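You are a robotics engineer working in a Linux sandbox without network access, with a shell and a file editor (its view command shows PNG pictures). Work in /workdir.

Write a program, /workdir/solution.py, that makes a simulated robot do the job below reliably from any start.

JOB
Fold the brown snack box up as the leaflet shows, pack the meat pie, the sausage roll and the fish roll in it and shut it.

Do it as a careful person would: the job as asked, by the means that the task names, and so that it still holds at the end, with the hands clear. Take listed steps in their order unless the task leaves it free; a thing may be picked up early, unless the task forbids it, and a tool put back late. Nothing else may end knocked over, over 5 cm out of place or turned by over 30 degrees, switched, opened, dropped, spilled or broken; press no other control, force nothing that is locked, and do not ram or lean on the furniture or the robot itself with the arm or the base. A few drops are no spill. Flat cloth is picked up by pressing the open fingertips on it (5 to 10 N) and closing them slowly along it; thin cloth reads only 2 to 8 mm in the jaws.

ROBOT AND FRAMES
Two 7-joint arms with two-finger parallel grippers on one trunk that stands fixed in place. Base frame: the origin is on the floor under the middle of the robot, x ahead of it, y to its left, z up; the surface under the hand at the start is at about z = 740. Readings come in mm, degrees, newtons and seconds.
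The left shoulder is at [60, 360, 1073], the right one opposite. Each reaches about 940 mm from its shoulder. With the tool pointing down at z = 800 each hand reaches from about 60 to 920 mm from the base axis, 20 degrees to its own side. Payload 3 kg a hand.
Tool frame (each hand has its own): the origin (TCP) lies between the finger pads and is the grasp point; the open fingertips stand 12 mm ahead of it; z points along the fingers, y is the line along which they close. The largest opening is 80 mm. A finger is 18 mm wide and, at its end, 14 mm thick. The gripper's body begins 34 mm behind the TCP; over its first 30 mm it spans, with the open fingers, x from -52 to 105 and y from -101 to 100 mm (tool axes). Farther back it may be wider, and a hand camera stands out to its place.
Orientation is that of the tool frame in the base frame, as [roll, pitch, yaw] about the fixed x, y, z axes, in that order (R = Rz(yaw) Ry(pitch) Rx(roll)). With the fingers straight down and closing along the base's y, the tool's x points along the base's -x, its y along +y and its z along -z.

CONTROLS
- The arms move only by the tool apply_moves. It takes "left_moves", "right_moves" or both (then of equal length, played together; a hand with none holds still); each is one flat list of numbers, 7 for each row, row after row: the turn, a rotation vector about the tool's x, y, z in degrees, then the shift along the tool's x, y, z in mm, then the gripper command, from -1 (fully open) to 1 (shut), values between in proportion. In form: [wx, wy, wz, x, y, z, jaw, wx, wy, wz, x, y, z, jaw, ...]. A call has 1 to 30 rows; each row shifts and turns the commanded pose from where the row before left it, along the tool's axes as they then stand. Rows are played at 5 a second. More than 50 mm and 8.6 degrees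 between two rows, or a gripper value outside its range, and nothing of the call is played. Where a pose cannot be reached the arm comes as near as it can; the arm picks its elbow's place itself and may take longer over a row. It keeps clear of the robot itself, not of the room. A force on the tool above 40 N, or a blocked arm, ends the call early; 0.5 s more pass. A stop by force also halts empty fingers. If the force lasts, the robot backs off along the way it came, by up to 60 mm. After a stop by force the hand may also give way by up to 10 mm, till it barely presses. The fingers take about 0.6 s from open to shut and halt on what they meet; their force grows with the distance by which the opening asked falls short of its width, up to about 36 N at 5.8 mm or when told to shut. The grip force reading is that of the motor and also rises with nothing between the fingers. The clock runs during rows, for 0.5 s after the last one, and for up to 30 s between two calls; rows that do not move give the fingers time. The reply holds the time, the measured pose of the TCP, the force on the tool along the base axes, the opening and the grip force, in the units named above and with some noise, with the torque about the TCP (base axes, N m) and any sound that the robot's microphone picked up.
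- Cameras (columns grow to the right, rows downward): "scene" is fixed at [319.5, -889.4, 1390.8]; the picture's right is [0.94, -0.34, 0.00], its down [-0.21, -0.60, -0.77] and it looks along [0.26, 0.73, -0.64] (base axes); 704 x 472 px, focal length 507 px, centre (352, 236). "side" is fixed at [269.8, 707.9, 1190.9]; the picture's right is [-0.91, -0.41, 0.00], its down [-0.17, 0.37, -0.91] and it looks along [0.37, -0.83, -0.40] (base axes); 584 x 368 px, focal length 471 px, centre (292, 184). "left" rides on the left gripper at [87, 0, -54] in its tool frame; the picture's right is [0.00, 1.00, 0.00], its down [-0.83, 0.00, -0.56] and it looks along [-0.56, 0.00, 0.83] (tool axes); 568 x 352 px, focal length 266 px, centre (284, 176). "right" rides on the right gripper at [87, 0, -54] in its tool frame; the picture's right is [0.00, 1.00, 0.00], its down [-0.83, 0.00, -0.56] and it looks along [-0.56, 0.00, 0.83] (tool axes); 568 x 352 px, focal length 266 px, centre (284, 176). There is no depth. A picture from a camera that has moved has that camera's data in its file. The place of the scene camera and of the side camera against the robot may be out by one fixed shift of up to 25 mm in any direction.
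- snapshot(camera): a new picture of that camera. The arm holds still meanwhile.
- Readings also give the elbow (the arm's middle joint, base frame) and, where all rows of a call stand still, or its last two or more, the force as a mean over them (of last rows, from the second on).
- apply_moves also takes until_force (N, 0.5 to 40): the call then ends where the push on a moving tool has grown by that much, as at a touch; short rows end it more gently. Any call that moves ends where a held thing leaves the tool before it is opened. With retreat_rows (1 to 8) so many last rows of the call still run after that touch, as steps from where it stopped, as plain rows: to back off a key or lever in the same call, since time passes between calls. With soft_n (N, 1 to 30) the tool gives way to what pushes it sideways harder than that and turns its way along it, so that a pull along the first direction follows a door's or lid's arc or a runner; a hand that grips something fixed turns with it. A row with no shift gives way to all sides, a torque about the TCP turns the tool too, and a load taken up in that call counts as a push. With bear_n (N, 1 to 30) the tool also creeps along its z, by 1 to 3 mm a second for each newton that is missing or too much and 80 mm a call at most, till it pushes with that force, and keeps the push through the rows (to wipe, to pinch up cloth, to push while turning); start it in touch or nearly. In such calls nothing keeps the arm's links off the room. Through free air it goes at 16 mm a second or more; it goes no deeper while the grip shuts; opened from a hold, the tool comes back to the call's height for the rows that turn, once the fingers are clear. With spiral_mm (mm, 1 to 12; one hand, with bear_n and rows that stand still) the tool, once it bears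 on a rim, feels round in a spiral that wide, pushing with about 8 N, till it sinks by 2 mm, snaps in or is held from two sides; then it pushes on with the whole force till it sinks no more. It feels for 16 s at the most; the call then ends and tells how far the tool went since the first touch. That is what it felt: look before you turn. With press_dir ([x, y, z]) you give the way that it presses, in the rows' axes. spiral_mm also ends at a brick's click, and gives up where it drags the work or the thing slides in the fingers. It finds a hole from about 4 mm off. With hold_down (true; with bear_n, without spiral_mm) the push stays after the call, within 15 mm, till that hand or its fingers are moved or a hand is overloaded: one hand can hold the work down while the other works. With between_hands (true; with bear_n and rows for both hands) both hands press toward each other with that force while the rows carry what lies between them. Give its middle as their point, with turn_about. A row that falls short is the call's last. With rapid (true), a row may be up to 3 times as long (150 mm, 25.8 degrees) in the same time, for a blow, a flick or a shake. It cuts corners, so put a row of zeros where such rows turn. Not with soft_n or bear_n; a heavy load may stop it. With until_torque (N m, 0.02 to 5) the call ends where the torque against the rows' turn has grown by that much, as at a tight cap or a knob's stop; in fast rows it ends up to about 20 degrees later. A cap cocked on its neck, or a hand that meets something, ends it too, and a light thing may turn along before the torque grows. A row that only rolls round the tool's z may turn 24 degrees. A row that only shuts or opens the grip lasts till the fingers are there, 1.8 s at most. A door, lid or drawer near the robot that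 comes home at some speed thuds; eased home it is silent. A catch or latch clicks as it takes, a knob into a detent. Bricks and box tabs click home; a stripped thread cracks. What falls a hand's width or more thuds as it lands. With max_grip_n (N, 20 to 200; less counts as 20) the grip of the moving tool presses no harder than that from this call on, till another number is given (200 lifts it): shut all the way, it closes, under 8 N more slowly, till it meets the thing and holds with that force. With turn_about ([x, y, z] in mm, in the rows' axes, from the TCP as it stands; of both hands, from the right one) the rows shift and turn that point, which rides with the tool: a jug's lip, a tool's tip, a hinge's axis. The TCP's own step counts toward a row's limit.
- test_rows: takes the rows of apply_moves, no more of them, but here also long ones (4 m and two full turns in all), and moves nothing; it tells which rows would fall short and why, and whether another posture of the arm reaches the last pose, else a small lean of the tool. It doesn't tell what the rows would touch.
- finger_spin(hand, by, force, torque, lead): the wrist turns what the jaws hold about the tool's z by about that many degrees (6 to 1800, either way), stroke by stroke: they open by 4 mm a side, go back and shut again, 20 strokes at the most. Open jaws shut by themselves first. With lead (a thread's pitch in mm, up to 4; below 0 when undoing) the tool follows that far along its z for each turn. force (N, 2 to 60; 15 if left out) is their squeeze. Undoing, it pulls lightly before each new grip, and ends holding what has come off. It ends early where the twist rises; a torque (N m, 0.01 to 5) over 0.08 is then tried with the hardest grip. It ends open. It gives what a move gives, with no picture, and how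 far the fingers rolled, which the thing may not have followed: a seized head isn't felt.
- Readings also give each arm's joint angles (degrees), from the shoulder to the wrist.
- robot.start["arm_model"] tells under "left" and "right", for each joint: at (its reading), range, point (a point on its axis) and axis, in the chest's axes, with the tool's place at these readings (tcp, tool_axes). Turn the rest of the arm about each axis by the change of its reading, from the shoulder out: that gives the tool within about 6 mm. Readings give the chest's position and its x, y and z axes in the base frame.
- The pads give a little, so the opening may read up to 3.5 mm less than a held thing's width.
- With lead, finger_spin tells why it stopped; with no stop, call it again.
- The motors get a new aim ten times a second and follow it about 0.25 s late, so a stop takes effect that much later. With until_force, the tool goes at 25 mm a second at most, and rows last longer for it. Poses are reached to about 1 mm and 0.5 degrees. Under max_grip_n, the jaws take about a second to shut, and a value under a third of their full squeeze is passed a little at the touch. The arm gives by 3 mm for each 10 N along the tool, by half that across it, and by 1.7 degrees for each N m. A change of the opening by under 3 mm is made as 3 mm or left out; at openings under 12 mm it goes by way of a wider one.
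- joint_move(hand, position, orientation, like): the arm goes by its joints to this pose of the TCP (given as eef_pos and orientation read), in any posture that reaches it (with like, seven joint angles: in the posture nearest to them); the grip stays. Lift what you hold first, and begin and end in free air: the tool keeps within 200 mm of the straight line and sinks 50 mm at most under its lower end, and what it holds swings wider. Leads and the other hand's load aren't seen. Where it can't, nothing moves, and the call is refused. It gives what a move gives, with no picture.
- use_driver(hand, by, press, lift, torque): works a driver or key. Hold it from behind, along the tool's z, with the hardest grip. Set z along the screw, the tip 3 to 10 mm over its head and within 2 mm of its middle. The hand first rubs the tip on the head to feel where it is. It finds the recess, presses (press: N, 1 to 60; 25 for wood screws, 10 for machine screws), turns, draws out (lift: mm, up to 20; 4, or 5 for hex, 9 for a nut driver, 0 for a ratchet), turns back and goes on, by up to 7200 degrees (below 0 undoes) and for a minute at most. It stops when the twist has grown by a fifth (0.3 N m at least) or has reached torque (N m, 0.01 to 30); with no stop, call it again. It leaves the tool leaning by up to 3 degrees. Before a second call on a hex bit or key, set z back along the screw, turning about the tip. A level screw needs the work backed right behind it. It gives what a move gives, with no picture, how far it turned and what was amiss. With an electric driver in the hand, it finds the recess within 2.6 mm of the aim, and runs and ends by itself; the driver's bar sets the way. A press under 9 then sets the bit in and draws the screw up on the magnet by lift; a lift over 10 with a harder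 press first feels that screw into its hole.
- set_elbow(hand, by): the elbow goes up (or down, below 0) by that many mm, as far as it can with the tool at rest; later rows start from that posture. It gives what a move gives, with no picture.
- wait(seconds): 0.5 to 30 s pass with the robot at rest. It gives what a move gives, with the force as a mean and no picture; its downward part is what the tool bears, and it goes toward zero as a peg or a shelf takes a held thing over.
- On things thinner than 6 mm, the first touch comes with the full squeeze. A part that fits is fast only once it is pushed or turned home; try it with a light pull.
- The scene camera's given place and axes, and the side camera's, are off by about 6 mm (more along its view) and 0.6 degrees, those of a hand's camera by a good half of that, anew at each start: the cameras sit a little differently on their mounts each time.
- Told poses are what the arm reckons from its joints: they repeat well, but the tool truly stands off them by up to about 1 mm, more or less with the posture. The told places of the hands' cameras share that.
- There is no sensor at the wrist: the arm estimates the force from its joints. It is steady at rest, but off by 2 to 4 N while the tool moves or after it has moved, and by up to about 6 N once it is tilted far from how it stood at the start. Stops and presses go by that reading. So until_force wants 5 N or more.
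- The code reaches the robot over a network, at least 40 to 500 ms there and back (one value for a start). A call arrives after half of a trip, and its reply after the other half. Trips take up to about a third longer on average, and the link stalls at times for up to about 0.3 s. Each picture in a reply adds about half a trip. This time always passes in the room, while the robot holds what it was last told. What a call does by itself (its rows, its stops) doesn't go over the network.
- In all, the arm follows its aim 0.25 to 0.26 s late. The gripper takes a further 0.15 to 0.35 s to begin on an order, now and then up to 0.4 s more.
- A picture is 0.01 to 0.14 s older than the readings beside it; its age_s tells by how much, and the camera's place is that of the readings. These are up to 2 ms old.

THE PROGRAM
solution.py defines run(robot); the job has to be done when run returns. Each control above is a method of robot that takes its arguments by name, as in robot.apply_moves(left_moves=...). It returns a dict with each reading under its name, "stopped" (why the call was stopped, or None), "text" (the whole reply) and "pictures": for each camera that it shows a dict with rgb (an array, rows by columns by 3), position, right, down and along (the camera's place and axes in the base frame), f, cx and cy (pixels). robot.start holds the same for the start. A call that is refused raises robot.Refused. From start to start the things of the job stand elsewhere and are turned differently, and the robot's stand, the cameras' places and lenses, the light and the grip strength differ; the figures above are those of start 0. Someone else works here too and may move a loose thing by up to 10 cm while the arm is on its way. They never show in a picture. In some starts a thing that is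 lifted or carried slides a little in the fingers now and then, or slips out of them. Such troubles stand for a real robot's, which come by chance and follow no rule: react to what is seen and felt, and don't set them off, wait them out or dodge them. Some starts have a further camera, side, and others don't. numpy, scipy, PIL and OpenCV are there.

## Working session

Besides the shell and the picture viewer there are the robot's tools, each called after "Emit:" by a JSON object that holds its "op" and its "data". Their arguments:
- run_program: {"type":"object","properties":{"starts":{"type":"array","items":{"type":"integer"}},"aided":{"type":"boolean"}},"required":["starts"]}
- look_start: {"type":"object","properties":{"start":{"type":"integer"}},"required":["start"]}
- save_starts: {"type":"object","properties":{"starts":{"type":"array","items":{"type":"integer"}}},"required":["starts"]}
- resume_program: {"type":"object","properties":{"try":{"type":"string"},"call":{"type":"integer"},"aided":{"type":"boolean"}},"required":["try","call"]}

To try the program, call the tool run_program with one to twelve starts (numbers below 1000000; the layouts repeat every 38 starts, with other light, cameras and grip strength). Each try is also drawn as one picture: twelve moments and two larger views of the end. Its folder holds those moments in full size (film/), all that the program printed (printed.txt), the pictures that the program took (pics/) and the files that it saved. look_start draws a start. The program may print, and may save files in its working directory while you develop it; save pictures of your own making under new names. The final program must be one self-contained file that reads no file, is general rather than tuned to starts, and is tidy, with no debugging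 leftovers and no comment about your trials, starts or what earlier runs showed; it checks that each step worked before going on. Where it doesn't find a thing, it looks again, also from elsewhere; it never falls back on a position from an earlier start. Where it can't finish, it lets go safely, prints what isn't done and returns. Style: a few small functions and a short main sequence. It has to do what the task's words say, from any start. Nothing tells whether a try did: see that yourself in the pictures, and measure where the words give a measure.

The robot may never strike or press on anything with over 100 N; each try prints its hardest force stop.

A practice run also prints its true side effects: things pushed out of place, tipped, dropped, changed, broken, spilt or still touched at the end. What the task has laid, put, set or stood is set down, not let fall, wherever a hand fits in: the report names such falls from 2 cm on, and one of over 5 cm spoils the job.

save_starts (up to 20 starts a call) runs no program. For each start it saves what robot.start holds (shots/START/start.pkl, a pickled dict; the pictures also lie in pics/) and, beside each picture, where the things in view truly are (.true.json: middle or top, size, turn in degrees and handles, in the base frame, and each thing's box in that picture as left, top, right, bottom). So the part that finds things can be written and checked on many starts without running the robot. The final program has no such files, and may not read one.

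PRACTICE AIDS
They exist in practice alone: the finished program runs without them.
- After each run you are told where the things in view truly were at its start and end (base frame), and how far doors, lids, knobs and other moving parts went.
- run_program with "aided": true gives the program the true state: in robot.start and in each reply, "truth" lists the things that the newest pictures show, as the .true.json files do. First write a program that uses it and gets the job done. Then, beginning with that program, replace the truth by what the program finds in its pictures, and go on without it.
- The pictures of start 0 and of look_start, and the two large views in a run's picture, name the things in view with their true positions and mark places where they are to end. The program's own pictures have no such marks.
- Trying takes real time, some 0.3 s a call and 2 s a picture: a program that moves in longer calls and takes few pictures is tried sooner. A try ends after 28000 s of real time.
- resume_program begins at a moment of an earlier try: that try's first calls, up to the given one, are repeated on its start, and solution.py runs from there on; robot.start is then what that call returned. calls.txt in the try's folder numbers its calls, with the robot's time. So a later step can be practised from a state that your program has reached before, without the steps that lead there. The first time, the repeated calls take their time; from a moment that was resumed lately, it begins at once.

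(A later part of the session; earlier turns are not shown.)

Emit:
{"op": "run_program", "data": {"starts": [158,187,180,168,154,155,156,157,159,160,161,162]}}

```text
start 158: the program ran to its end; ended at 924 s after 468 calls; force stops 0; side effects: none; picture: runs/138_start158/film.png
truly, at the start (base frame, mm): brown snack box middle [640.0, -184.0, 741.0], turned 176.0 degrees; meat pie middle [544.0, 131.0, 753.0], turned 65.0 degrees; brown snack box inside top [640.0, -186.0, 743.0], turned 176.0 degrees; sausage roll middle [818.0, 57.0, 753.0], turned -96.0 degrees; fish roll middle [671.0, 144.0, 752.0], turned 16.0 degrees; brown snack box back wall middle [632.0, -307.0, 741.0], turned to -0.0 degrees (shut 90.0, open 0.0); brown snack box right back ear middle [514.0, -298.0, 741.0], turned to 0.0 degrees (shut 90.0, open 0.0); brown snack box right side middle [523.0, -176.0, 741.0], turned to 0.0 degrees (shut 90.0, open 0.0); brown snack box lid middle [623.0, -425.0, 741.0], turned to 0.0 degrees (shut 90.0, open 0.0); brown snack box right lid wing middle [515.0, -421.0, 741.0], turned to 0.0 degrees (shut 90.0, open 0.0); brown snack box left back ear middle [749.0, -315.0, 741.0], turned to 0.0 degrees (shut 90.0, open 0.0); brown snack box left side middle [758.0, -193.0, 741.0], turned to 0.0 degrees (shut 90.0, open 0.0); brown snack box left lid wing middle [731.0, -436.0, 741.0], turned to 0.0 degrees (shut 90.0, open 0.0); brown snack box front wall middle [649.0, -61.0, 741.0], turned to -0.0 degrees (shut 90.0, open 0.0); brown snack box right front ear middle [531.0, -54.0, 741.0], turned to -0.0 degrees (shut 90.0, open 0.0); brown snack box lid flap middle [615.0, -538.0, 741.0], turned to 0.0 degrees (shut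 90.0, open 0.0)
truly, at the end (base frame, mm): brown snack box middle [531.0, -22.0, 741.0], turned -179.0 degrees; meat pie middle [496.0, -3.0, 756.0], turned 91.0 degrees; brown snack box inside top [531.0, -24.0, 743.0], turned -179.0 degrees; sausage roll middle [573.0, 2.0, 756.0], turned -90.0 degrees; fish roll middle [541.0, -83.0, 755.0], turned 1.0 degrees; brown snack box wall top middle [530.0, 71.0, 795.0], turned to 88.3 degrees (shut 90.0, open 0.0); brown snack box right front ear middle [467.0, 71.0, 768.0], turned to 89.6 degrees (shut 90.0, open 0.0); brown snack box front wall middle [530.0, 75.0, 768.0], turned to 89.5 degrees (shut 90.0, open 0.0); brown snack box inner wall middle [530.0, 68.0, 769.0], turned to 92.2 degrees (shut 90.0, open 0.0); brown snack box lid flap middle [530.0, 64.0, 767.0], turned to 85.2 degrees (shut 90.0, open 0.0); brown snack box right side middle [439.0, -23.0, 768.0], turned to 89.6 degrees (shut 90.0, open 0.0); brown snack box right lid wing middle [444.0, -26.0, 771.0], turned to 92.1 degrees (shut 90.0, open 0.0); brown snack box lid middle [531.0, -29.0, 792.0], turned to 93.3 degrees (shut 90.0, open 0.0); brown snack box left front ear middle [592.0, 72.0, 768.0], turned to 89.6 degrees (shut 90.0, open 0.0); brown snack box back wall middle [531.0, -119.0, 768.0], turned to 88.3 degrees (shut 90.0, open 0.0); brown snack box left back ear middle [594.0, -113.0, 768.0], turned to 93.8 degrees (shut 90.0, open 0.0)
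truly, parts that move: brown snack box back wall turns from 90 (shut) to 0 (open) degrees: -0 at the start, -7.2 to 90.6 on the way, 88.3 at the end; brown snack box right back ear turns from 90 (shut) to 0 (open) degrees: 0 at the start, -63.7 to 168.7 on the way, 94.5 at the end; brown snack box right side turns from 90 (shut) to 0 (open) degrees: 0 at the start, 0 to 156.5 on the way, 89.6 at the end; brown snack box lid turns from 90 (shut) to 0 (open) degrees: 0 at the start, -1.9 to 93.3 on the way, 93.3 at the end; brown snack box right lid wing turns from 90 (shut) to 0 (open) degrees: 0 at the start, 0 to 162.1 on the way, 92.1 at the end; brown snack box left back ear turns from 90 (shut) to 0 (open) degrees: 0 at the start, -54.8 to 167.1 on the way, 93.8 at the end; brown snack box left side turns from 90 (shut) to 0 (open) degrees: 0 at the start, 0 to 155.3 on the way, 89.6 at the end; brown snack box left lid wing turns from 90 (shut) to 0 (open) degrees: 0 at the start, 0 to 164.6 on the way, 93.7 at the end
The box is folded, packed and shut.

start 187: the program ran to its end; ended at 948 s after 465 calls; force stops 0; side effects: none; picture: runs/138_start187/film.png
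truly, at the start (base frame, mm): brown snack box middle [633.0, -260.0, 741.0], turned 147.0 degrees; meat pie middle [568.0, 111.0, 753.0], turned -79.0 degrees; brown snack box inside top [632.0, -262.0, 743.0], turned 147.0 degrees; sausage roll middle [712.0, 93.0, 753.0], turned 25.0 degrees; fish roll middle [839.0, 12.0, 752.0], turned 145.0 degrees; brown snack box right back ear middle [467.0, -297.0, 741.0], turned to 0.0 degrees (shut 90.0, open 0.0); brown snack box back wall middle [565.0, -363.0, 741.0], turned to -0.0 degrees (shut 90.0, open 0.0); brown snack box right lid wing middle [408.0, -405.0, 741.0], turned to 0.0 degrees (shut 90.0, open 0.0); brown snack box lid middle [499.0, -461.0, 741.0], turned to 0.0 degrees (shut 90.0, open 0.0); brown snack box right side middle [534.0, -195.0, 741.0], turned to 0.0 degrees (shut 90.0, open 0.0); brown snack box left back ear middle [663.0, -428.0, 741.0], turned to 0.0 degrees (shut 90.0, open 0.0); brown snack box left lid wing middle [588.0, -524.0, 741.0], turned to 0.0 degrees (shut 90.0, open 0.0); brown snack box lid flap middle [437.0, -556.0, 741.0], turned to 0.0 degrees (shut 90.0, open 0.0); brown snack box left side middle [731.0, -325.0, 741.0], turned to -0.0 degrees (shut 90.0, open 0.0); brown snack box right front ear middle [602.0, -93.0, 741.0], turned to -0.0 degrees (shut 90.0, open 0.0); brown snack box front wall middle [701.0, -157.0, 741.0], turned to -0.0 degrees (shut 90.0, open 0.0)
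truly, at the end (base frame, mm): brown snack box middle [584.0, -22.0, 741.0], turned 180.0 degrees; meat pie middle [550.0, -3.0, 756.0], turned -91.0 degrees; brown snack box inside top [584.0, -24.0, 743.0], turned 180.0 degrees; sausage roll middle [627.0, -1.0, 756.0], turned -91.0 degrees; fish roll middle [591.0, -84.0, 755.0], turned 179.0 degrees; brown snack box wall top middle [585.0, 72.0, 795.0], turned to 87.9 degrees (shut 90.0, open 0.0); brown snack box right front ear middle [522.0, 72.0, 768.0], turned to 89.6 degrees (shut 90.0, open 0.0); brown snack box front wall middle [585.0, 75.0, 768.0], turned to 89.5 degrees (shut 90.0, open 0.0); brown snack box inner wall middle [585.0, 68.0, 769.0], turned to 92.0 degrees (shut 90.0, open 0.0); brown snack box lid flap middle [585.0, 64.0, 767.0], turned to 85.2 degrees (shut 90.0, open 0.0); brown snack box right side middle [493.0, -21.0, 768.0], turned to 90.1 degrees (shut 90.0, open 0.0); brown snack box right lid wing middle [497.0, -25.0, 771.0], turned to 91.3 degrees (shut 90.0, open 0.0); brown snack box lid middle [584.0, -29.0, 792.0], turned to 93.9 degrees (shut 90.0, open 0.0); brown snack box left front ear middle [647.0, 71.0, 768.0], turned to 89.6 degrees (shut 90.0, open 0.0); brown snack box back wall middle [583.0, -119.0, 768.0], turned to 87.8 degrees (shut 90.0, open 0.0); brown snack box left back ear middle [646.0, -115.0, 768.0], turned to 90.3 degrees (shut 90.0, open 0.0)
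truly, parts that move: brown snack box right back ear turns from 90 (shut) to 0 (open) degrees: 0 at the start, -68.8 to 167.1 on the way, 90.3 at the end; brown snack box back wall turns from 90 (shut) to 0 (open) degrees: -0 at the start, -6.4 to 90.6 on the way, 87.8 at the end; brown snack box right lid wing turns from 90 (shut) to 0 (open) degrees: 0 at the start, 0 to 160.1 on the way, 91.3 at the end; brown snack box lid turns from 90 (shut) to 0 (open) degrees: 0 at the start, -1.9 to 93.9 on the way, 93.9 at the end; brown snack box right side turns from 90 (shut) to 0 (open) degrees: 0 at the start, 0 to 158 on the way, 90.1 at the end; brown snack box left back ear turns from 90 (shut) to 0 (open) degrees: 0 at the start, -54.5 to 168 on the way, 90.3 at the end; brown snack box left lid wing turns from 90 (shut) to 0 (open) degrees: 0 at the start, 0 to 161.2 on the way, 92.1 at the end; brown snack box lid flap turns from 90 (shut) to 0 (open) degrees: 0 at the start, 0 to 101 on the way, 85.2 at the end
The box is folded, packed and shut.

start 180: the program ran to its end; ended at 1078 s after 446 calls; force stops 0; side effects: none; picture: runs/138_start180/film.png
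truly, at the start (base frame, mm): brown snack box middle [732.0, -231.0, 741.0], turned 179.0 degrees; meat pie middle [587.0, 101.0, 753.0], turned 97.0 degrees; brown snack box inside top [732.0, -233.0, 743.0], turned 179.0 degrees; sausage roll middle [857.0, 64.0, 753.0], turned -128.0 degrees; fish roll middle [722.0, 290.0, 752.0], turned 75.0 degrees; brown snack box right back ear middle [613.0, -352.0, 741.0], turned to 0.0 degrees (shut 90.0, open 0.0); brown snack box right side middle [614.0, -230.0, 741.0], turned to 0.0 degrees (shut 90.0, open 0.0); brown snack box right lid wing middle [621.0, -475.0, 741.0], turned to 0.0 degrees (shut 90.0, open 0.0); brown snack box back wall middle [731.0, -354.0, 741.0], turned to -0.0 degrees (shut 90.0, open 0.0); brown snack box lid middle [729.0, -472.0, 741.0], turned to 0.0 degrees (shut 90.0, open 0.0); brown snack box right front ear middle [615.0, -107.0, 741.0], turned to -0.0 degrees (shut 90.0, open 0.0); brown snack box front wall middle [733.0, -108.0, 741.0], turned to -0.0 degrees (shut 90.0, open 0.0); brown snack box left back ear middle [849.0, -355.0, 741.0], turned to 0.0 degrees (shut 90.0, open 0.0); brown snack box lid flap middle [728.0, -586.0, 741.0], turned to 0.0 degrees (shut 90.0, open 0.0); brown snack box wall top middle [734.0, -78.0, 741.0], turned to -0.0 degrees (shut 90.0, open 0.0); brown snack box left side middle [850.0, -232.0, 741.0], turned to 0.0 degrees (shut 90.0, open 0.0)
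truly, at the end (base frame, mm): brown snack box middle [584.0, -22.0, 741.0], turned -179.0 degrees; meat pie middle [550.0, -2.0, 756.0], turned 91.0 degrees; brown snack box inside top [584.0, -24.0, 743.0], turned -179.0 degrees; sausage roll middle [626.0, 2.0, 756.0], turned -89.0 degrees; fish roll middle [594.0, -81.0, 755.0], turned -179.0 degrees; brown snack box wall top middle [583.0, 71.0, 795.0], turned to 86.9 degrees (shut 90.0, open 0.0); brown snack box right front ear middle [521.0, 70.0, 768.0], turned to 89.6 degrees (shut 90.0, open 0.0); brown snack box front wall middle [583.0, 75.0, 768.0], turned to 89.5 degrees (shut 90.0, open 0.0); brown snack box inner wall middle [583.0, 68.0, 769.0], turned to 93.0 degrees (shut 90.0, open 0.0); brown snack box lid flap middle [583.0, 64.0, 766.0], turned to 85.2 degrees (shut 90.0, open 0.0); brown snack box right side middle [493.0, -23.0, 768.0], turned to 90.1 degrees (shut 90.0, open 0.0); brown snack box right lid wing middle [498.0, -27.0, 770.0], turned to 93.8 degrees (shut 90.0, open 0.0); brown snack box lid middle [584.0, -29.0, 791.0], turned to 93.8 degrees (shut 90.0, open 0.0); brown snack box left front ear middle [645.0, 72.0, 768.0], turned to 89.6 degrees (shut 90.0, open 0.0); brown snack box back wall middle [585.0, -120.0, 768.0], turned to 88.3 degrees (shut 90.0, open 0.0); brown snack box left back ear middle [648.0, -112.0, 768.0], turned to 94.1 degrees (shut 90.0, open 0.0)
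truly, parts that move: brown snack box right back ear turns from 90 (shut) to 0 (open) degrees: 0 at the start, -68.1 to 169.7 on the way, 94.6 at the end; brown snack box right side turns from 90 (shut) to 0 (open) degrees: 0 at the start, 0 to 157.8 on the way, 90.1 at the end; brown snack box right lid wing turns from 90 (shut) to 0 (open) degrees: 0 at the start, 0 to 163.5 on the way, 93.8 at the end; brown snack box back wall turns from 90 (shut) to 0 (open) degrees: -0 at the start, -6.2 to 90.7 on the way, 88.3 at the end; brown snack box lid turns from 90 (shut) to 0 (open) degrees: 0 at the start, -1.9 to 93.8 on the way, 93.8 at the end; brown snack box right front ear turns from 90 (shut) to 0 (open) degrees: -0 at the start, -68.1 to 143.8 on the way, 89.6 at the end; brown snack box front wall turns from 90 (shut) to 0 (open) degrees: -0 at the start, -1.8 to 90.6 on the way, 89.5 at the end; brown snack box left back ear turns from 90 (shut) to 0 (open) degrees: 0 at the start, -56.3 to 166.8 on the way, 94.1 at the end
The box is folded, packed and shut.

start 168: the program ran to its end; ended at 1272 s after 551 calls; force stops 0; side effects: none; picture: runs/138_start168/film.png
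truly, at the start (base frame, mm): brown snack box middle [600.0, -291.0, 741.0], turned 178.0 degrees; meat pie middle [760.0, 27.0, 753.0], turned -25.0 degrees; brown snack box inside top [600.0, -293.0, 743.0], turned 178.0 degrees; sausage roll middle [566.0, 8.0, 753.0], turned -50.0 degrees; fish roll middle [707.0, 197.0, 752.0], turned -75.0 degrees; brown snack box right side middle [482.0, -286.0, 741.0], turned to 0.0 degrees (shut 90.0, open 0.0); brown snack box right front ear middle [487.0, -164.0, 741.0], turned to -0.0 degrees (shut 90.0, open 0.0); brown snack box front wall middle [605.0, -168.0, 741.0], turned to -0.0 degrees (shut 90.0, open 0.0); brown snack box wall top middle [606.0, -138.0, 741.0], turned to -0.0 degrees (shut 90.0, open 0.0); brown snack box right back ear middle [477.0, -408.0, 741.0], turned to 0.0 degrees (shut 90.0, open 0.0); brown snack box inner wall middle [607.0, -108.0, 741.0], turned to -0.0 degrees (shut 90.0, open 0.0); brown snack box back wall middle [595.0, -414.0, 741.0], turned to -0.0 degrees (shut 90.0, open 0.0); brown snack box left side middle [718.0, -296.0, 741.0], turned to 0.0 degrees (shut 90.0, open 0.0); brown snack box left front ear middle [723.0, -173.0, 741.0], turned to -0.0 degrees (shut 90.0, open 0.0); brown snack box left back ear middle [713.0, -418.0, 741.0], turned to 0.0 degrees (shut 90.0, open 0.0); brown snack box right lid wing middle [482.0, -531.0, 741.0], turned to 0.0 degrees (shut 90.0, open 0.0)
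truly, at the end (base frame, mm): brown snack box middle [532.0, -23.0, 741.0], turned -180.0 degrees; meat pie middle [499.0, -3.0, 756.0], turned -90.0 degrees; brown snack box inside top [532.0, -25.0, 743.0], turned -180.0 degrees; sausage roll middle [575.0, 0.0, 756.0], turned -90.0 degrees; fish roll middle [542.0, -82.0, 755.0], turned 0.0 degrees; brown snack box wall top middle [532.0, 70.0, 795.0], turned to 88.3 degrees (shut 90.0, open 0.0); brown snack box right front ear middle [470.0, 70.0, 768.0], turned to 89.6 degrees (shut 90.0, open 0.0); brown snack box front wall middle [532.0, 74.0, 768.0], turned to 89.5 degrees (shut 90.0, open 0.0); brown snack box inner wall middle [532.0, 67.0, 769.0], turned to 91.7 degrees (shut 90.0, open 0.0); brown snack box lid flap middle [532.0, 63.0, 766.0], turned to 85.3 degrees (shut 90.0, open 0.0); brown snack box right side middle [441.0, -24.0, 768.0], turned to 90.0 degrees (shut 90.0, open 0.0); brown snack box right lid wing middle [447.0, -27.0, 771.0], turned to 93.6 degrees (shut 90.0, open 0.0); brown snack box lid middle [533.0, -30.0, 792.0], turned to 93.7 degrees (shut 90.0, open 0.0); brown snack box left front ear middle [594.0, 71.0, 768.0], turned to 89.6 degrees (shut 90.0, open 0.0); brown snack box back wall middle [533.0, -121.0, 768.0], turned to 88.1 degrees (shut 90.0, open 0.0); brown snack box left back ear middle [595.0, -114.0, 768.0], turned to 93.4 degrees (shut 90.0, open 0.0)
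truly, parts that move: brown snack box right side turns from 90 (shut) to 0 (open) degrees: 0 at the start, 0 to 158.6 on the way, 90 at the end; brown snack box right front ear turns from 90 (shut) to 0 (open) degrees: -0 at the start, -70.8 to 143.8 on the way, 89.6 at the end; brown snack box front wall turns from 90 (shut) to 0 (open) degrees: -0 at the start, -2.1 to 90.6 on the way, 89.5 at the end; brown snack box wall top turns from 90 (shut) to 0 (open) degrees: -0 at the start, -0 to 143.8 on the way, 88.3 at the end; brown snack box right back ear turns from 90 (shut) to 0 (open) degrees: 0 at the start, -70.7 to 170 on the way, 93.5 at the end; brown snack box inner wall turns from 90 (shut) to 0 (open) degrees: -0 at the start, -11.2 to 108.9 on the way, 91.7 at the end; brown snack box back wall turns from 90 (shut) to 0 (open) degrees: -0 at the start, -7.9 to 90.7 on the way, 88.1 at the end; brown snack box left side turns from 90 (shut) to 0 (open) degrees: 0 at the start, 0 to 155 on the way, 89.9 at the end
Could not fold up the far side: the fingers stand 0.0 mm apart, so they do not hold the card.
Could not pack the fish roll: the fish roll does not stay in the fingers.
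The box is folded, packed and shut.

start 154: the program ran to its end; ended at 859 s after 416 calls; force stops 0; side effects: none; picture: runs/138_start154/film.png
truly, at the start (base frame, mm): brown snack box middle [560.0, -159.0, 741.0], turned 174.0 degrees; meat pie middle [473.0, 98.0, 753.0], turned 4.0 degrees; brown snack box inside top [560.0, -161.0, 743.0], turned 174.0 degrees; sausage roll middle [793.0, 120.0, 753.0], turned 26.0 degrees; fish roll middle [678.0, 133.0, 752.0], turned -89.0 degrees; brown snack box left back ear middle [665.0, -293.0, 741.0], turned to 0.0 degrees (shut 90.0, open 0.0); brown snack box back wall middle [548.0, -282.0, 741.0], turned to -0.0 degrees (shut 90.0, open 0.0); brown snack box left lid wing middle [643.0, -413.0, 741.0], turned to 0.0 degrees (shut 90.0, open 0.0); brown snack box lid middle [536.0, -399.0, 741.0], turned to 0.0 degrees (shut 90.0, open 0.0); brown snack box inner wall middle [578.0, 23.0, 741.0], turned to -0.0 degrees (shut 90.0, open 0.0); brown snack box left side middle [677.0, -171.0, 741.0], turned to 0.0 degrees (shut 90.0, open 0.0); brown snack box wall top middle [575.0, -7.0, 741.0], turned to -0.0 degrees (shut 90.0, open 0.0); brown snack box right back ear middle [430.0, -269.0, 741.0], turned to 0.0 degrees (shut 90.0, open 0.0); brown snack box right lid wing middle [428.0, -392.0, 741.0], turned to 0.0 degrees (shut 90.0, open 0.0); brown snack box front wall middle [572.0, -36.0, 741.0], turned to -0.0 degrees (shut 90.0, open 0.0); brown snack box lid flap middle [525.0, -512.0, 741.0], turned to 0.0 degrees (shut 90.0, open 0.0)
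truly, at the end (base frame, mm): brown snack box middle [498.0, -20.0, 741.0], turned 180.0 degrees; meat pie middle [464.0, -1.0, 756.0], turned -90.0 degrees; brown snack box inside top [498.0, -22.0, 743.0], turned 180.0 degrees; sausage roll middle [542.0, 3.0, 756.0], turned -90.0 degrees; fish roll middle [507.0, -79.0, 755.0], turned 0.0 degrees; brown snack box wall top middle [498.0, 73.0, 795.0], turned to 86.5 degrees (shut 90.0, open 0.0); brown snack box right front ear middle [436.0, 74.0, 768.0], turned to 89.6 degrees (shut 90.0, open 0.0); brown snack box front wall middle [498.0, 77.0, 768.0], turned to 89.5 degrees (shut 90.0, open 0.0); brown snack box inner wall middle [498.0, 70.0, 769.0], turned to 93.9 degrees (shut 90.0, open 0.0); brown snack box lid flap middle [498.0, 66.0, 767.0], turned to 85.1 degrees (shut 90.0, open 0.0); brown snack box right side middle [406.0, -20.0, 768.0], turned to 90.1 degrees (shut 90.0, open 0.0); brown snack box right lid wing middle [412.0, -23.0, 771.0], turned to 92.4 degrees (shut 90.0, open 0.0); brown snack box lid middle [498.0, -27.0, 792.0], turned to 93.4 degrees (shut 90.0, open 0.0); brown snack box left front ear middle [561.0, 73.0, 768.0], turned to 89.6 degrees (shut 90.0, open 0.0); brown snack box back wall middle [497.0, -117.0, 768.0], turned to 88.2 degrees (shut 90.0, open 0.0); brown snack box left back ear middle [560.0, -112.0, 768.0], turned to 94.0 degrees (shut 90.0, open 0.0)
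truly, parts that move: brown snack box left back ear turns from 90 (shut) to 0 (open) degrees: 0 at the start, -54 to 167.9 on the way, 94 at the end; brown snack box back wall turns from 90 (shut) to 0 (open) degrees: -0 at the start, -4.6 to 90.7 on the way, 88.2 at the end; brown snack box left lid wing turns from 90 (shut) to 0 (open) degrees: 0 at the start, 0 to 161.6 on the way, 92 at the end; brown snack box lid turns from 90 (shut) to 0 (open) degrees: 0 at the start, -1.8 to 93.4 on the way, 93.4 at the end; brown snack box inner wall turns from 90 (shut) to 0 (open) degrees: -0 at the start, -8.1 to 104.2 on the way, 93.9 at the end; brown snack box left side turns from 90 (shut) to 0 (open) degrees: 0 at the start, 0 to 155.1 on the way, 89.4 at the end; brown snack box wall top turns from 90 (shut) to 0 (open) degrees: -0 at the start, -0.1 to 144.3 on the way, 86.5 at the end; brown snack box right back ear turns from 90 (shut) to 0 (open) degrees: 0 at the start, -71.6 to 169.8 on the way, 94.4 at the end
The box is folded, packed and shut.

start 155: the program ran to its end; ended at 1019 s after 431 calls; force stops 0; side effects: none; picture: runs/138_start155/film.png
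truly, at the start (base frame, mm): brown snack box middle [597.0, -207.0, 741.0], turned 172.0 degrees; meat pie middle [464.0, 80.0, 753.0], turned 116.0 degrees; brown snack box inside top [597.0, -209.0, 743.0], turned 172.0 degrees; sausage roll middle [567.0, 79.0, 753.0], turned 98.0 degrees; fish roll middle [693.0, 67.0, 752.0], turned -8.0 degrees; brown snack box inner wall middle [622.0, -26.0, 741.0], turned to -0.0 degrees (shut 90.0, open 0.0); brown snack box back wall middle [580.0, -329.0, 741.0], turned to -0.0 degrees (shut 90.0, open 0.0); brown snack box right front ear middle [497.0, -70.0, 741.0], turned to -0.0 degrees (shut 90.0, open 0.0); brown snack box left back ear middle [697.0, -345.0, 741.0], turned to 0.0 degrees (shut 90.0, open 0.0); brown snack box wall top middle [618.0, -56.0, 741.0], turned to -0.0 degrees (shut 90.0, open 0.0); brown snack box lid middle [564.0, -446.0, 741.0], turned to 0.0 degrees (shut 90.0, open 0.0); brown snack box left lid wing middle [671.0, -464.0, 741.0], turned to 0.0 degrees (shut 90.0, open 0.0); brown snack box right back ear middle [463.0, -312.0, 741.0], turned to 0.0 degrees (shut 90.0, open 0.0); brown snack box front wall middle [614.0, -85.0, 741.0], turned to -0.0 degrees (shut 90.0, open 0.0); brown snack box left side middle [714.0, -223.0, 741.0], turned to 0.0 degrees (shut 90.0, open 0.0); brown snack box right lid wing middle [457.0, -435.0, 741.0], turned to 0.0 degrees (shut 90.0, open 0.0)
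truly, at the end (base frame, mm): brown snack box middle [496.0, -18.0, 741.0], turned -179.0 degrees; meat pie middle [462.0, 2.0, 756.0], turned 91.0 degrees; brown snack box inside top [496.0, -20.0, 743.0], turned -179.0 degrees; sausage roll middle [538.0, 5.0, 756.0], turned 90.0 degrees; fish roll middle [506.0, -77.0, 755.0], turned 1.0 degrees; brown snack box wall top middle [495.0, 76.0, 795.0], turned to 86.3 degrees (shut 90.0, open 0.0); brown snack box right front ear middle [432.0, 75.0, 768.0], turned to 89.6 degrees (shut 90.0, open 0.0); brown snack box front wall middle [495.0, 79.0, 768.0], turned to 89.5 degrees (shut 90.0, open 0.0); brown snack box inner wall middle [495.0, 72.0, 769.0], turned to 94.0 degrees (shut 90.0, open 0.0); brown snack box lid flap middle [495.0, 68.0, 767.0], turned to 84.9 degrees (shut 90.0, open 0.0); brown snack box right side middle [404.0, -19.0, 768.0], turned to 90.0 degrees (shut 90.0, open 0.0); brown snack box right lid wing middle [410.0, -23.0, 771.0], turned to 93.3 degrees (shut 90.0, open 0.0); brown snack box lid middle [496.0, -25.0, 792.0], turned to 93.7 degrees (shut 90.0, open 0.0); brown snack box left front ear middle [557.0, 76.0, 768.0], turned to 89.6 degrees (shut 90.0, open 0.0); brown snack box back wall middle [497.0, -115.0, 768.0], turned to 88.1 degrees (shut 90.0, open 0.0); brown snack box left back ear middle [559.0, -109.0, 768.0], turned to 93.0 degrees (shut 90.0, open 0.0)
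truly, parts that move: brown snack box inner wall turns from 90 (shut) to 0 (open) degrees: -0 at the start, -10 to 109.7 on the way, 94 at the end; brown snack box back wall turns from 90 (shut) to 0 (open) degrees: -0 at the start, -6.4 to 90.7 on the way, 88.1 at the end; brown snack box right front ear turns from 90 (shut) to 0 (open) degrees: -0 at the start, -72.6 to 143.8 on the way, 89.6 at the end; brown snack box left back ear turns from 90 (shut) to 0 (open) degrees: 0 at the start, -54.6 to 166.9 on the way, 93 at the end; brown snack box wall top turns from 90 (shut) to 0 (open) degrees: -0 at the start, -0.1 to 142.4 on the way, 86.3 at the end; brown snack box lid turns from 90 (shut) to 0 (open) degrees: 0 at the start, -1.8 to 93.7 on the way, 93.7 at the end; brown snack box left lid wing turns from 90 (shut) to 0 (open) degrees: 0 at the start, 0 to 163.4 on the way, 94 at the end; brown snack box right back ear turns from 90 (shut) to 0 (open) degrees: 0 at the start, -72.6 to 169.3 on the way, 93 at the end
The box is folded, packed and shut.

start 156: the program ran to its end; ended at 891 s after 389 calls; force stops 0; side effects: sn fish was dropped, not set down; fish roll was let fall 12 cm into its place; picture: runs/138_start156/film.png
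truly, at the start (base frame, mm): brown snack box middle [623.0, -110.0, 741.0], turned 149.0 degrees; meat pie middle [535.0, 237.0, 753.0], turned -112.0 degrees; brown snack box inside top [622.0, -111.0, 743.0], turned 149.0 degrees; sausage roll middle [632.0, 383.0, 753.0], turned -113.0 degrees; fish roll middle [744.0, 303.0, 752.0], turned -128.0 degrees; brown snack box right back ear middle [459.0, -153.0, 741.0], turned to 0.0 degrees (shut 90.0, open 0.0); brown snack box right side middle [522.0, -48.0, 741.0], turned to 0.0 degrees (shut 90.0, open 0.0); brown snack box right lid wing middle [404.0, -263.0, 741.0], turned to 0.0 degrees (shut 90.0, open 0.0); brown snack box right front ear middle [586.0, 56.0, 741.0], turned to -0.0 degrees (shut 90.0, open 0.0); brown snack box back wall middle [559.0, -215.0, 741.0], turned to -0.0 degrees (shut 90.0, open 0.0); brown snack box lid middle [497.0, -316.0, 741.0], turned to -0.0 degrees (shut 90.0, open 0.0); brown snack box front wall middle [688.0, -5.0, 741.0], turned to -0.0 degrees (shut 90.0, open 0.0)
truly, at the end (base frame, mm): brown snack box middle [535.0, -21.0, 741.0], turned -180.0 degrees; meat pie middle [502.0, -1.0, 756.0], turned -90.0 degrees; brown snack box inside top [535.0, -23.0, 743.0], turned -180.0 degrees; sausage roll middle [579.0, 2.0, 756.0], turned -89.0 degrees; fish roll middle [516.0, -78.0, 758.0], turned 8.0 degrees; brown snack box wall top middle [535.0, 72.0, 795.0], turned to 86.8 degrees (shut 90.0, open 0.0); brown snack box right front ear middle [473.0, 72.0, 768.0], turned to 89.6 degrees (shut 90.0, open 0.0); brown snack box front wall middle [535.0, 76.0, 768.0], turned to 89.5 degrees (shut 90.0, open 0.0); brown snack box inner wall middle [535.0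, 69.0, 769.0], turned to 93.6 degrees (shut 90.0, open 0.0); brown snack box lid flap middle [535.0, 65.0, 767.0], turned to 85.0 degrees (shut 90.0, open 0.0); brown snack box right side middle [444.0, -22.0, 768.0], turned to 90.2 degrees (shut 90.0, open 0.0); brown snack box right lid wing middle [449.0, -25.0, 771.0], turned to 92.6 degrees (shut 90.0, open 0.0); brown snack box lid middle [535.0, -28.0, 792.0], turned to 93.5 degrees (shut 90.0, open 0.0); brown snack box left front ear middle [597.0, 73.0, 768.0], turned to 89.6 degrees (shut 90.0, open 0.0); brown snack box back wall middle [536.0, -118.0, 768.0], turned to 88.3 degrees (shut 90.0, open 0.0); brown snack box left back ear middle [598.0, -111.0, 768.0], turned to 94.9 degrees (shut 90.0, open 0.0)
truly, parts that move: brown snack box right back ear turns from 90 (shut) to 0 (open) degrees: 0 at the start, -71.1 to 168.8 on the way, 95.3 at the end; brown snack box right side turns from 90 (shut) to 0 (open) degrees: 0 at the start, 0 to 158.8 on the way, 90.2 at the end; brown snack box right lid wing turns from 90 (shut) to 0 (open) degrees: 0 at the start, 0 to 162 on the way, 92.6 at the end; brown snack box right front ear turns from 90 (shut) to 0 (open) degrees: -0 at the start, -71.2 to 143.5 on the way, 89.6 at the end; brown snack box back wall turns from 90 (shut) to 0 (open) degrees: -0 at the start, -5.3 to 90.7 on the way, 88.3 at the end; brown snack box lid turns from 90 (shut) to 0 (open) degrees: -0 at the start, -1.9 to 93.5 on the way, 93.5 at the end; brown snack box front wall turns from 90 (shut) to 0 (open) degrees: -0 at the start, -2.1 to 90.7 on the way, 89.5 at the end; brown snack box lid flap turns from 90 (shut) to 0 (open) degrees: 0 at the start, 0 to 103.9 on the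 way, 85 at the end
Could not pack the fish roll: hand out of reach, approached as far as the arm can: row 2 (row 2: joint 1, 2 at its end (1 is at the shoulder); short by 35.0 mm and 0.0 degrees).
The box is folded, packed and shut.

start 157: the program ran to its end; ended at 904 s after 460 calls; force stops 0; side effects: none; picture: runs/138_start157/film.png
truly, at the start (base frame, mm): brown snack box middle [650.0, 5.0, 741.0], turned 149.0 degrees; meat pie middle [466.0, 334.0, 753.0], turned -9.0 degrees; brown snack box inside top [649.0, 3.0, 743.0], turned 149.0 degrees; sausage roll middle [494.0, 210.0, 753.0], turned -108.0 degrees; fish roll middle [610.0, 278.0, 752.0], turned -15.0 degrees; brown snack box right back ear middle [486.0, -40.0, 741.0], turned to 0.0 degrees (shut 90.0, open 0.0); brown snack box right lid wing middle [432.0, -150.0, 741.0], turned to 0.0 degrees (shut 90.0, open 0.0); brown snack box right side middle [549.0, 65.0, 741.0], turned to 0.0 degrees (shut 90.0, open 0.0); brown snack box back wall middle [587.0, -101.0, 741.0], turned to -0.0 degrees (shut 90.0, open 0.0); brown snack box lid middle [527.0, -202.0, 741.0], turned to 0.0 degrees (shut 90.0, open 0.0); brown snack box right front ear middle [612.0, 170.0, 741.0], turned to -0.0 degrees (shut 90.0, open 0.0); brown snack box lid flap middle [468.0, -300.0, 741.0], turned to 0.0 degrees (shut 90.0, open 0.0); brown snack box inner wall middle [744.0, 161.0, 741.0], turned to -0.0 degrees (shut 90.0, open 0.0); brown snack box wall top middle [729.0, 136.0, 741.0], turned to -0.0 degrees (shut 90.0, open 0.0); brown snack box left lid wing middle [617.0, -261.0, 741.0], turned to 0.0 degrees (shut 90.0, open 0.0); brown snack box left back ear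 middle [689.0, -161.0, 741.0], turned to 0.0 degrees (shut 90.0, open 0.0)
truly, at the end (base frame, mm): brown snack box middle [494.0, -19.0, 741.0], turned -180.0 degrees; meat pie middle [461.0, -1.0, 756.0], turned -90.0 degrees; brown snack box inside top [494.0, -21.0, 743.0], turned -180.0 degrees; sausage roll middle [536.0, 3.0, 756.0], turned -90.0 degrees; fish roll middle [504.0, -80.0, 755.0], turned 0.0 degrees; brown snack box wall top middle [494.0, 74.0, 795.0], turned to 87.2 degrees (shut 90.0, open 0.0); brown snack box right front ear middle [432.0, 74.0, 768.0], turned to 89.6 degrees (shut 90.0, open 0.0); brown snack box front wall middle [494.0, 78.0, 768.0], turned to 89.5 degrees (shut 90.0, open 0.0); brown snack box inner wall middle [494.0, 71.0, 769.0], turned to 93.0 degrees (shut 90.0, open 0.0); brown snack box lid flap middle [494.0, 67.0, 767.0], turned to 84.5 degrees (shut 90.0, open 0.0); brown snack box right side middle [403.0, -19.0, 768.0], turned to 89.9 degrees (shut 90.0, open 0.0); brown snack box right lid wing middle [408.0, -24.0, 771.0], turned to 91.3 degrees (shut 90.0, open 0.0); brown snack box lid middle [494.0, -26.0, 792.0], turned to 94.1 degrees (shut 90.0, open 0.0); brown snack box left front ear middle [556.0, 74.0, 768.0], turned to 89.6 degrees (shut 90.0, open 0.0); brown snack box back wall middle [494.0, -117.0, 768.0], turned to 87.8 degrees (shut 90.0, open 0.0); brown snack box left back ear middle [557.0, -112.0, 768.0], turned to 90.0 degrees (shut 90.0, open 0.0)
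truly, parts that move: brown snack box right back ear turns from 90 (shut) to 0 (open) degrees: 0 at the start, -68.8 to 169.5 on the way, 90.1 at the end; brown snack box right lid wing turns from 90 (shut) to 0 (open) degrees: 0 at the start, 0 to 160.1 on the way, 91.3 at the end; brown snack box right side turns from 90 (shut) to 0 (open) degrees: 0 at the start, 0 to 158 on the way, 89.9 at the end; brown snack box back wall turns from 90 (shut) to 0 (open) degrees: -0 at the start, -4.3 to 90.6 on the way, 87.8 at the end; brown snack box lid turns from 90 (shut) to 0 (open) degrees: 0 at the start, -1.9 to 94.1 on the way, 94.1 at the end; brown snack box right front ear turns from 90 (shut) to 0 (open) degrees: -0 at the start, -68.8 to 144.3 on the way, 89.6 at the end; brown snack box lid flap turns from 90 (shut) to 0 (open) degrees: 0 at the start, 0 to 102.5 on the way, 84.5 at the end; brown snack box inner wall turns from 90 (shut) to 0 (open) degrees: -0 at the start, -11.6 to 107.8 on the way, 93 at the end
The box is folded, packed and shut.

start 159: the program ran to its end; ended at 920 s after 426 calls; force stops 0; side effects: none; picture: runs/138_start159/film.png
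truly, at the start (base frame, mm): brown snack box middle [631.0, -149.0, 741.0], turned -163.0 degrees; meat pie middle [576.0, 155.0, 753.0], turned -171.0 degrees; brown snack box inside top [631.0, -151.0, 743.0], turned -163.0 degrees; sausage roll middle [727.0, 256.0, 753.0], turned 107.0 degrees; fish roll middle [499.0, 311.0, 752.0], turned 174.0 degrees; brown snack box right side middle [517.0, -183.0, 741.0], turned to 0.0 degrees (shut 90.0, open 0.0); brown snack box back wall middle [666.0, -267.0, 741.0], turned to -0.0 degrees (shut 90.0, open 0.0); brown snack box right back ear middle [553.0, -300.0, 741.0], turned to 0.0 degrees (shut 90.0, open 0.0); brown snack box front wall middle [595.0, -31.0, 741.0], turned to -0.0 degrees (shut 90.0, open 0.0); brown snack box inner wall middle [578.0, 26.0, 741.0], turned to -0.0 degrees (shut 90.0, open 0.0); brown snack box right front ear middle [482.0, -65.0, 741.0], turned to -0.0 degrees (shut 90.0, open 0.0); brown snack box left side middle [744.0, -115.0, 741.0], turned to 0.0 degrees (shut 90.0, open 0.0); brown snack box wall top middle [587.0, -2.0, 741.0], turned to -0.0 degrees (shut 90.0, open 0.0); brown snack box left back ear middle [779.0, -232.0, 741.0], turned to 0.0 degrees (shut 90.0, open 0.0); brown snack box left front ear middle [708.0, 2.0, 741.0], turned to -0.0 degrees (shut 90.0, open 0.0); brown snack box lid middle [700.0, -380.0, 741.0], turned to 0.0 degrees (shut 90.0, open 0.0)
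truly, at the end (base frame, mm): brown snack box middle [495.0, -20.0, 741.0], turned -180.0 degrees; meat pie middle [459.0, -2.0, 756.0], turned 91.0 degrees; brown snack box inside top [495.0, -22.0, 743.0], turned -180.0 degrees; sausage roll middle [538.0, 3.0, 756.0], turned 91.0 degrees; fish roll middle [504.0, -79.0, 755.0], turned -180.0 degrees; brown snack box wall top middle [494.0, 73.0, 795.0], turned to 86.3 degrees (shut 90.0, open 0.0); brown snack box right front ear middle [432.0, 73.0, 768.0], turned to 89.6 degrees (shut 90.0, open 0.0); brown snack box front wall middle [494.0, 77.0, 768.0], turned to 89.5 degrees (shut 90.0, open 0.0); brown snack box inner wall middle [494.0, 70.0, 769.0], turned to 94.0 degrees (shut 90.0, open 0.0); brown snack box lid flap middle [494.0, 66.0, 766.0], turned to 84.9 degrees (shut 90.0, open 0.0); brown snack box right side middle [403.0, -21.0, 768.0], turned to 89.9 degrees (shut 90.0, open 0.0); brown snack box right lid wing middle [408.0, -24.0, 770.0], turned to 91.7 degrees (shut 90.0, open 0.0); brown snack box lid middle [495.0, -27.0, 791.0], turned to 93.7 degrees (shut 90.0, open 0.0); brown snack box left front ear middle [557.0, 74.0, 768.0], turned to 89.6 degrees (shut 90.0, open 0.0); brown snack box back wall middle [495.0, -117.0, 768.0], turned to 88.4 degrees (shut 90.0, open 0.0); brown snack box left back ear middle [558.0, -110.0, 768.0], turned to 95.3 degrees (shut 90.0, open 0.0)
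truly, parts that move: brown snack box right side turns from 90 (shut) to 0 (open) degrees: 0 at the start, 0 to 158.9 on the way, 89.9 at the end; brown snack box back wall turns from 90 (shut) to 0 (open) degrees: -0 at the start, -4 to 90.7 on the way, 88.4 at the end; brown snack box right back ear turns from 90 (shut) to 0 (open) degrees: 0 at the start, -71.6 to 169.9 on the way, 95.4 at the end; brown snack box front wall turns from 90 (shut) to 0 (open) degrees: -0 at the start, -0.1 to 90.5 on the way, 89.5 at the end; brown snack box inner wall turns from 90 (shut) to 0 (open) degrees: -0 at the start, -7.1 to 104.8 on the way, 94 at the end; brown snack box right front ear turns from 90 (shut) to 0 (open) degrees: -0 at the start, -71.6 to 144 on the way, 89.6 at the end; brown snack box left side turns from 90 (shut) to 0 (open) degrees: 0 at the start, 0 to 155.3 on the way, 89.7 at the end; brown snack box wall top turns from 90 (shut) to 0 (open) degrees: -0 at the start, -0.1 to 142.9 on the way, 86.3 at the end
The box is folded, packed and shut.

start 160: the program ran to its end; ended at 1057 s after 442 calls; force stops 0; side effects: none; picture: runs/138_start160/film.png
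truly, at the start (base frame, mm): brown snack box middle [568.0, -195.0, 741.0], turned -152.0 degrees; meat pie middle [491.0, 98.0, 753.0], turned 4.0 degrees; brown snack box inside top [569.0, -197.0, 743.0], turned -152.0 degrees; sausage roll middle [575.0, 204.0, 753.0], turned 20.0 degrees; fish roll middle [705.0, 138.0, 752.0], turned -25.0 degrees; brown snack box back wall middle [627.0, -304.0, 741.0], turned to -0.0 degrees (shut 90.0, open 0.0); brown snack box right side middle [464.0, -252.0, 741.0], turned to 0.0 degrees (shut 90.0, open 0.0); brown snack box right back ear middle [523.0, -359.0, 741.0], turned to 0.0 degrees (shut 90.0, open 0.0); brown snack box left side middle [672.0, -139.0, 741.0], turned to 0.0 degrees (shut 90.0, open 0.0); brown snack box left back ear middle [730.0, -247.0, 741.0], turned to 0.0 degrees (shut 90.0, open 0.0); brown snack box front wall middle [509.0, -87.0, 741.0], turned to -0.0 degrees (shut 90.0, open 0.0); brown snack box lid middle [683.0, -408.0, 741.0], turned to 0.0 degrees (shut 90.0, open 0.0); brown snack box right front ear middle [406.0, -144.0, 741.0], turned to -0.0 degrees (shut 90.0, open 0.0); brown snack box inner wall middle [481.0, -35.0, 741.0], turned to -0.0 degrees (shut 90.0, open 0.0); brown snack box right lid wing middle [590.0, -462.0, 741.0], turned to 0.0 degrees (shut 90.0, open 0.0); brown snack box wall top middle [495.0, -61.0, 741.0], turned to -0.0 degrees (shut 90.0, open 0.0)
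truly, at the end (base frame, mm): brown snack box middle [497.0, -20.0, 741.0], turned -179.0 degrees; meat pie middle [462.0, 0.0, 756.0], turned -90.0 degrees; brown snack box inside top [497.0, -21.0, 743.0], turned -179.0 degrees; sausage roll middle [539.0, 4.0, 756.0], turned -89.0 degrees; fish roll middle [509.0, -79.0, 755.0], turned 1.0 degrees; brown snack box wall top middle [495.0, 74.0, 795.0], turned to 88.7 degrees (shut 90.0, open 0.0); brown snack box right front ear middle [433.0, 73.0, 768.0], turned to 89.6 degrees (shut 90.0, open 0.0); brown snack box front wall middle [495.0, 77.0, 768.0], turned to 89.5 degrees (shut 90.0, open 0.0); brown snack box inner wall middle [495.0, 71.0, 769.0], turned to 91.8 degrees (shut 90.0, open 0.0); brown snack box lid flap middle [495.0, 66.0, 767.0], turned to 84.9 degrees (shut 90.0, open 0.0); brown snack box right side middle [405.0, -21.0, 768.0], turned to 90.1 degrees (shut 90.0, open 0.0); brown snack box right lid wing middle [411.0, -25.0, 771.0], turned to 93.3 degrees (shut 90.0, open 0.0); brown snack box lid middle [497.0, -26.0, 792.0], turned to 93.5 degrees (shut 90.0, open 0.0); brown snack box left front ear middle [557.0, 75.0, 768.0], turned to 89.6 degrees (shut 90.0, open 0.0); brown snack box back wall middle [498.0, -117.0, 768.0], turned to 88.2 degrees (shut 90.0, open 0.0); brown snack box left back ear middle [560.0, -110.0, 768.0], turned to 93.5 degrees (shut 90.0, open 0.0)
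truly, parts that move: brown snack box back wall turns from 90 (shut) to 0 (open) degrees: -0 at the start, -7.5 to 90.6 on the way, 88.2 at the end; brown snack box right side turns from 90 (shut) to 0 (open) degrees: 0 at the start, 0 to 158.7 on the way, 90.1 at the end; brown snack box right back ear turns from 90 (shut) to 0 (open) degrees: 0 at the start, -71 to 169.9 on the way, 93.8 at the end; brown snack box left side turns from 90 (shut) to 0 (open) degrees: 0 at the start, 0 to 155.1 on the way, 89.4 at the end; brown snack box left back ear turns from 90 (shut) to 0 (open) degrees: 0 at the start, -54.4 to 165.6 on the way, 93.5 at the end; brown snack box front wall turns from 90 (shut) to 0 (open) degrees: -0 at the start, -3.6 to 90.7 on the way, 89.5 at the end; brown snack box lid turns from 90 (shut) to 0 (open) degrees: 0 at the start, -1.9 to 93.5 on the way, 93.5 at the end; brown snack box right front ear turns from 90 (shut) to 0 (open) degrees: -0 at the start, -71 to 143.9 on the way, 89.6 at the end
The box is folded, packed and shut.

start 161: the program ran to its end; ended at 803 s after 371 calls; force stops 0; side effects: none; picture: runs/138_start161/film.png
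truly, at the start (base frame, mm): brown snack box middle [593.0, -34.0, 741.0], turned -176.0 degrees; meat pie middle [476.0, 370.0, 753.0], turned 4.0 degrees; brown snack box inside top [593.0, -36.0, 743.0], turned -176.0 degrees; sausage roll middle [702.0, 378.0, 753.0], turned -8.0 degrees; fish roll middle [612.0, 264.0, 752.0], turned 41.0 degrees; brown snack box right side middle [475.0, -42.0, 741.0], turned to 0.0 degrees (shut 90.0, open 0.0); brown snack box inner wall middle [580.0, 148.0, 741.0], turned to -0.0 degrees (shut 90.0, open 0.0); brown snack box right front ear middle [467.0, 80.0, 741.0], turned to -0.0 degrees (shut 90.0, open 0.0); brown snack box right back ear middle [483.0, -164.0, 741.0], turned to 0.0 degrees (shut 90.0, open 0.0); brown snack box wall top middle [582.0, 119.0, 741.0], turned to -0.0 degrees (shut 90.0, open 0.0); brown snack box front wall middle [584.0, 89.0, 741.0], turned to -0.0 degrees (shut 90.0, open 0.0); brown snack box back wall middle [601.0, -157.0, 741.0], turned to -0.0 degrees (shut 90.0, open 0.0); brown snack box right lid wing middle [502.0, -286.0, 741.0], turned to 0.0 degrees (shut 90.0, open 0.0); brown snack box left front ear middle [702.0, 96.0, 741.0], turned to -0.0 degrees (shut 90.0, open 0.0); brown snack box lid middle [609.0, -275.0, 741.0], turned to 0.0 degrees (shut 90.0, open 0.0); brown snack box left side middle [711.0, -26.0, 741.0], turned to 0.0 degrees (shut 90.0, open 0.0)
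truly, at the end (base frame, mm): brown snack box middle [497.0, -19.0, 741.0], turned -179.0 degrees; meat pie middle [461.0, 2.0, 756.0], turned -89.0 degrees; brown snack box inside top [497.0, -21.0, 743.0], turned -179.0 degrees; sausage roll middle [540.0, 5.0, 756.0], turned -89.0 degrees; fish roll middle [506.0, -79.0, 755.0], turned 1.0 degrees; brown snack box wall top middle [496.0, 74.0, 795.0], turned to 85.8 degrees (shut 90.0, open 0.0); brown snack box right front ear middle [433.0, 74.0, 768.0], turned to 89.6 degrees (shut 90.0, open 0.0); brown snack box front wall middle [496.0, 78.0, 768.0], turned to 89.5 degrees (shut 90.0, open 0.0); brown snack box inner wall middle [496.0, 71.0, 769.0], turned to 94.4 degrees (shut 90.0, open 0.0); brown snack box lid flap middle [496.0, 67.0, 768.0], turned to 85.8 degrees (shut 90.0, open 0.0); brown snack box right lid wing middle [410.0, -24.0, 771.0], turned to 91.7 degrees (shut 90.0, open 0.0); brown snack box right side middle [405.0, -20.0, 768.0], turned to 90.0 degrees (shut 90.0, open 0.0); brown snack box lid middle [497.0, -26.0, 792.0], turned to 93.1 degrees (shut 90.0, open 0.0); brown snack box left front ear middle [558.0, 75.0, 768.0], turned to 89.6 degrees (shut 90.0, open 0.0); brown snack box back wall middle [498.0, -116.0, 768.0], turned to 88.3 degrees (shut 90.0, open 0.0); brown snack box left back ear middle [560.0, -109.0, 768.0], turned to 94.7 degrees (shut 90.0, open 0.0)
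truly, parts that move: brown snack box right side turns from 90 (shut) to 0 (open) degrees: 0 at the start, 0 to 158.6 on the way, 90 at the end; brown snack box inner wall turns from 90 (shut) to 0 (open) degrees: -0 at the start, -8.1 to 109.7 on the way, 94.4 at the end; brown snack box right front ear turns from 90 (shut) to 0 (open) degrees: -0 at the start, -70.7 to 143.8 on the way, 89.6 at the end; brown snack box right back ear turns from 90 (shut) to 0 (open) degrees: 0 at the start, -70.7 to 168.2 on the way, 94.9 at the end; brown snack box wall top turns from 90 (shut) to 0 (open) degrees: -0 at the start, -0 to 142.6 on the way, 85.8 at the end; brown snack box front wall turns from 90 (shut) to 0 (open) degrees: -0 at the start, -0.4 to 90.5 on the way, 89.5 at the end; brown snack box back wall turns from 90 (shut) to 0 (open) degrees: -0 at the start, -4.6 to 90.6 on the way, 88.3 at the end; brown snack box right lid wing turns from 90 (shut) to 0 (open) degrees: 0 at the start, 0 to 160.5 on the way, 91.7 at the end
The box is folded, packed and shut.

start 162: the program ran to its end; ended at 900 s after 409 calls; force stops 0; side effects: none; picture: runs/138_start162/film.png
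truly, at the start (base frame, mm): brown snack box middle [720.0, -16.0, 741.0], turned -173.0 degrees; meat pie middle [531.0, 339.0, 753.0], turned 15.0 degrees; brown snack box inside top [720.0, -18.0, 743.0], turned -173.0 degrees; sausage roll middle [646.0, 388.0, 753.0], turned -81.0 degrees; fish roll middle [711.0, 264.0, 752.0], turned 174.0 degrees; brown snack box right back ear middle [618.0, -152.0, 741.0], turned to 0.0 degrees (shut 90.0, open 0.0); brown snack box right side middle [603.0, -31.0, 741.0], turned to 0.0 degrees (shut 90.0, open 0.0); brown snack box right front ear middle [587.0, 91.0, 741.0], turned to -0.0 degrees (shut 90.0, open 0.0); brown snack box right lid wing middle [644.0, -272.0, 741.0], turned to 0.0 degrees (shut 90.0, open 0.0); brown snack box back wall middle [735.0, -138.0, 741.0], turned to -0.0 degrees (shut 90.0, open 0.0); brown snack box lid middle [750.0, -255.0, 741.0], turned to 0.0 degrees (shut 90.0, open 0.0); brown snack box front wall middle [704.0, 106.0, 741.0], turned to -0.0 degrees (shut 90.0, open 0.0); brown snack box wall top middle [700.0, 136.0, 741.0], turned to -0.0 degrees (shut 90.0, open 0.0); brown snack box inner wall middle [697.0, 165.0, 741.0], turned to -0.0 degrees (shut 90.0, open 0.0)
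truly, at the end (base frame, mm): brown snack box middle [531.0, -22.0, 741.0], turned 180.0 degrees; meat pie middle [497.0, -3.0, 756.0], turned -90.0 degrees; brown snack box inside top [531.0, -24.0, 743.0], turned 180.0 degrees; sausage roll middle [574.0, 0.0, 756.0], turned -90.0 degrees; fish roll middle [538.0, -84.0, 755.0], turned 179.0 degrees; brown snack box wall top middle [532.0, 72.0, 795.0], turned to 87.6 degrees (shut 90.0, open 0.0); brown snack box right front ear middle [470.0, 72.0, 768.0], turned to 89.6 degrees (shut 90.0, open 0.0); brown snack box front wall middle [532.0, 75.0, 768.0], turned to 89.5 degrees (shut 90.0, open 0.0); brown snack box inner wall middle [532.0, 68.0, 769.0], turned to 92.9 degrees (shut 90.0, open 0.0); brown snack box lid flap middle [532.0, 64.0, 766.0], turned to 84.8 degrees (shut 90.0, open 0.0); brown snack box right side middle [440.0, -21.0, 768.0], turned to 90.5 degrees (shut 90.0, open 0.0); brown snack box right lid wing middle [444.0, -25.0, 770.0], turned to 90.2 degrees (shut 90.0, open 0.0); brown snack box lid middle [531.0, -28.0, 791.0], turned to 93.7 degrees (shut 90.0, open 0.0); brown snack box left front ear middle [594.0, 71.0, 768.0], turned to 89.6 degrees (shut 90.0, open 0.0); brown snack box back wall middle [530.0, -119.0, 768.0], turned to 88.3 degrees (shut 90.0, open 0.0); brown snack box left back ear middle [593.0, -113.0, 768.0], turned to 94.8 degrees (shut 90.0, open 0.0)
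truly, parts that move: brown snack box right back ear turns from 90 (shut) to 0 (open) degrees: 0 at the start, -68.9 to 168.7 on the way, 95.3 at the end; brown snack box right side turns from 90 (shut) to 0 (open) degrees: 0 at the start, 0 to 158.1 on the way, 90.5 at the end; brown snack box right front ear turns from 90 (shut) to 0 (open) degrees: -0 at the start, -68.9 to 144.4 on the way, 89.6 at the end; brown snack box right lid wing turns from 90 (shut) to 0 (open) degrees: 0 at the start, 0 to 157.5 on the way, 90.2 at the end; brown snack box back wall turns from 90 (shut) to 0 (open) degrees: -0 at the start, -5 to 90.7 on the way, 88.3 at the end; brown snack box lid turns from 90 (shut) to 0 (open) degrees: 0 at the start, -1.9 to 93.7 on the way, 93.7 at the end; brown snack box front wall turns from 90 (shut) to 0 (open) degrees: -0 at the start, -0.9 to 90.8 on the way, 89.5 at the end; brown snack box wall top turns from 90 (shut) to 0 (open) degrees: -0 at the start, -0 to 146 on the way, 87.6 at the end
The box is folded, packed and shut.
```

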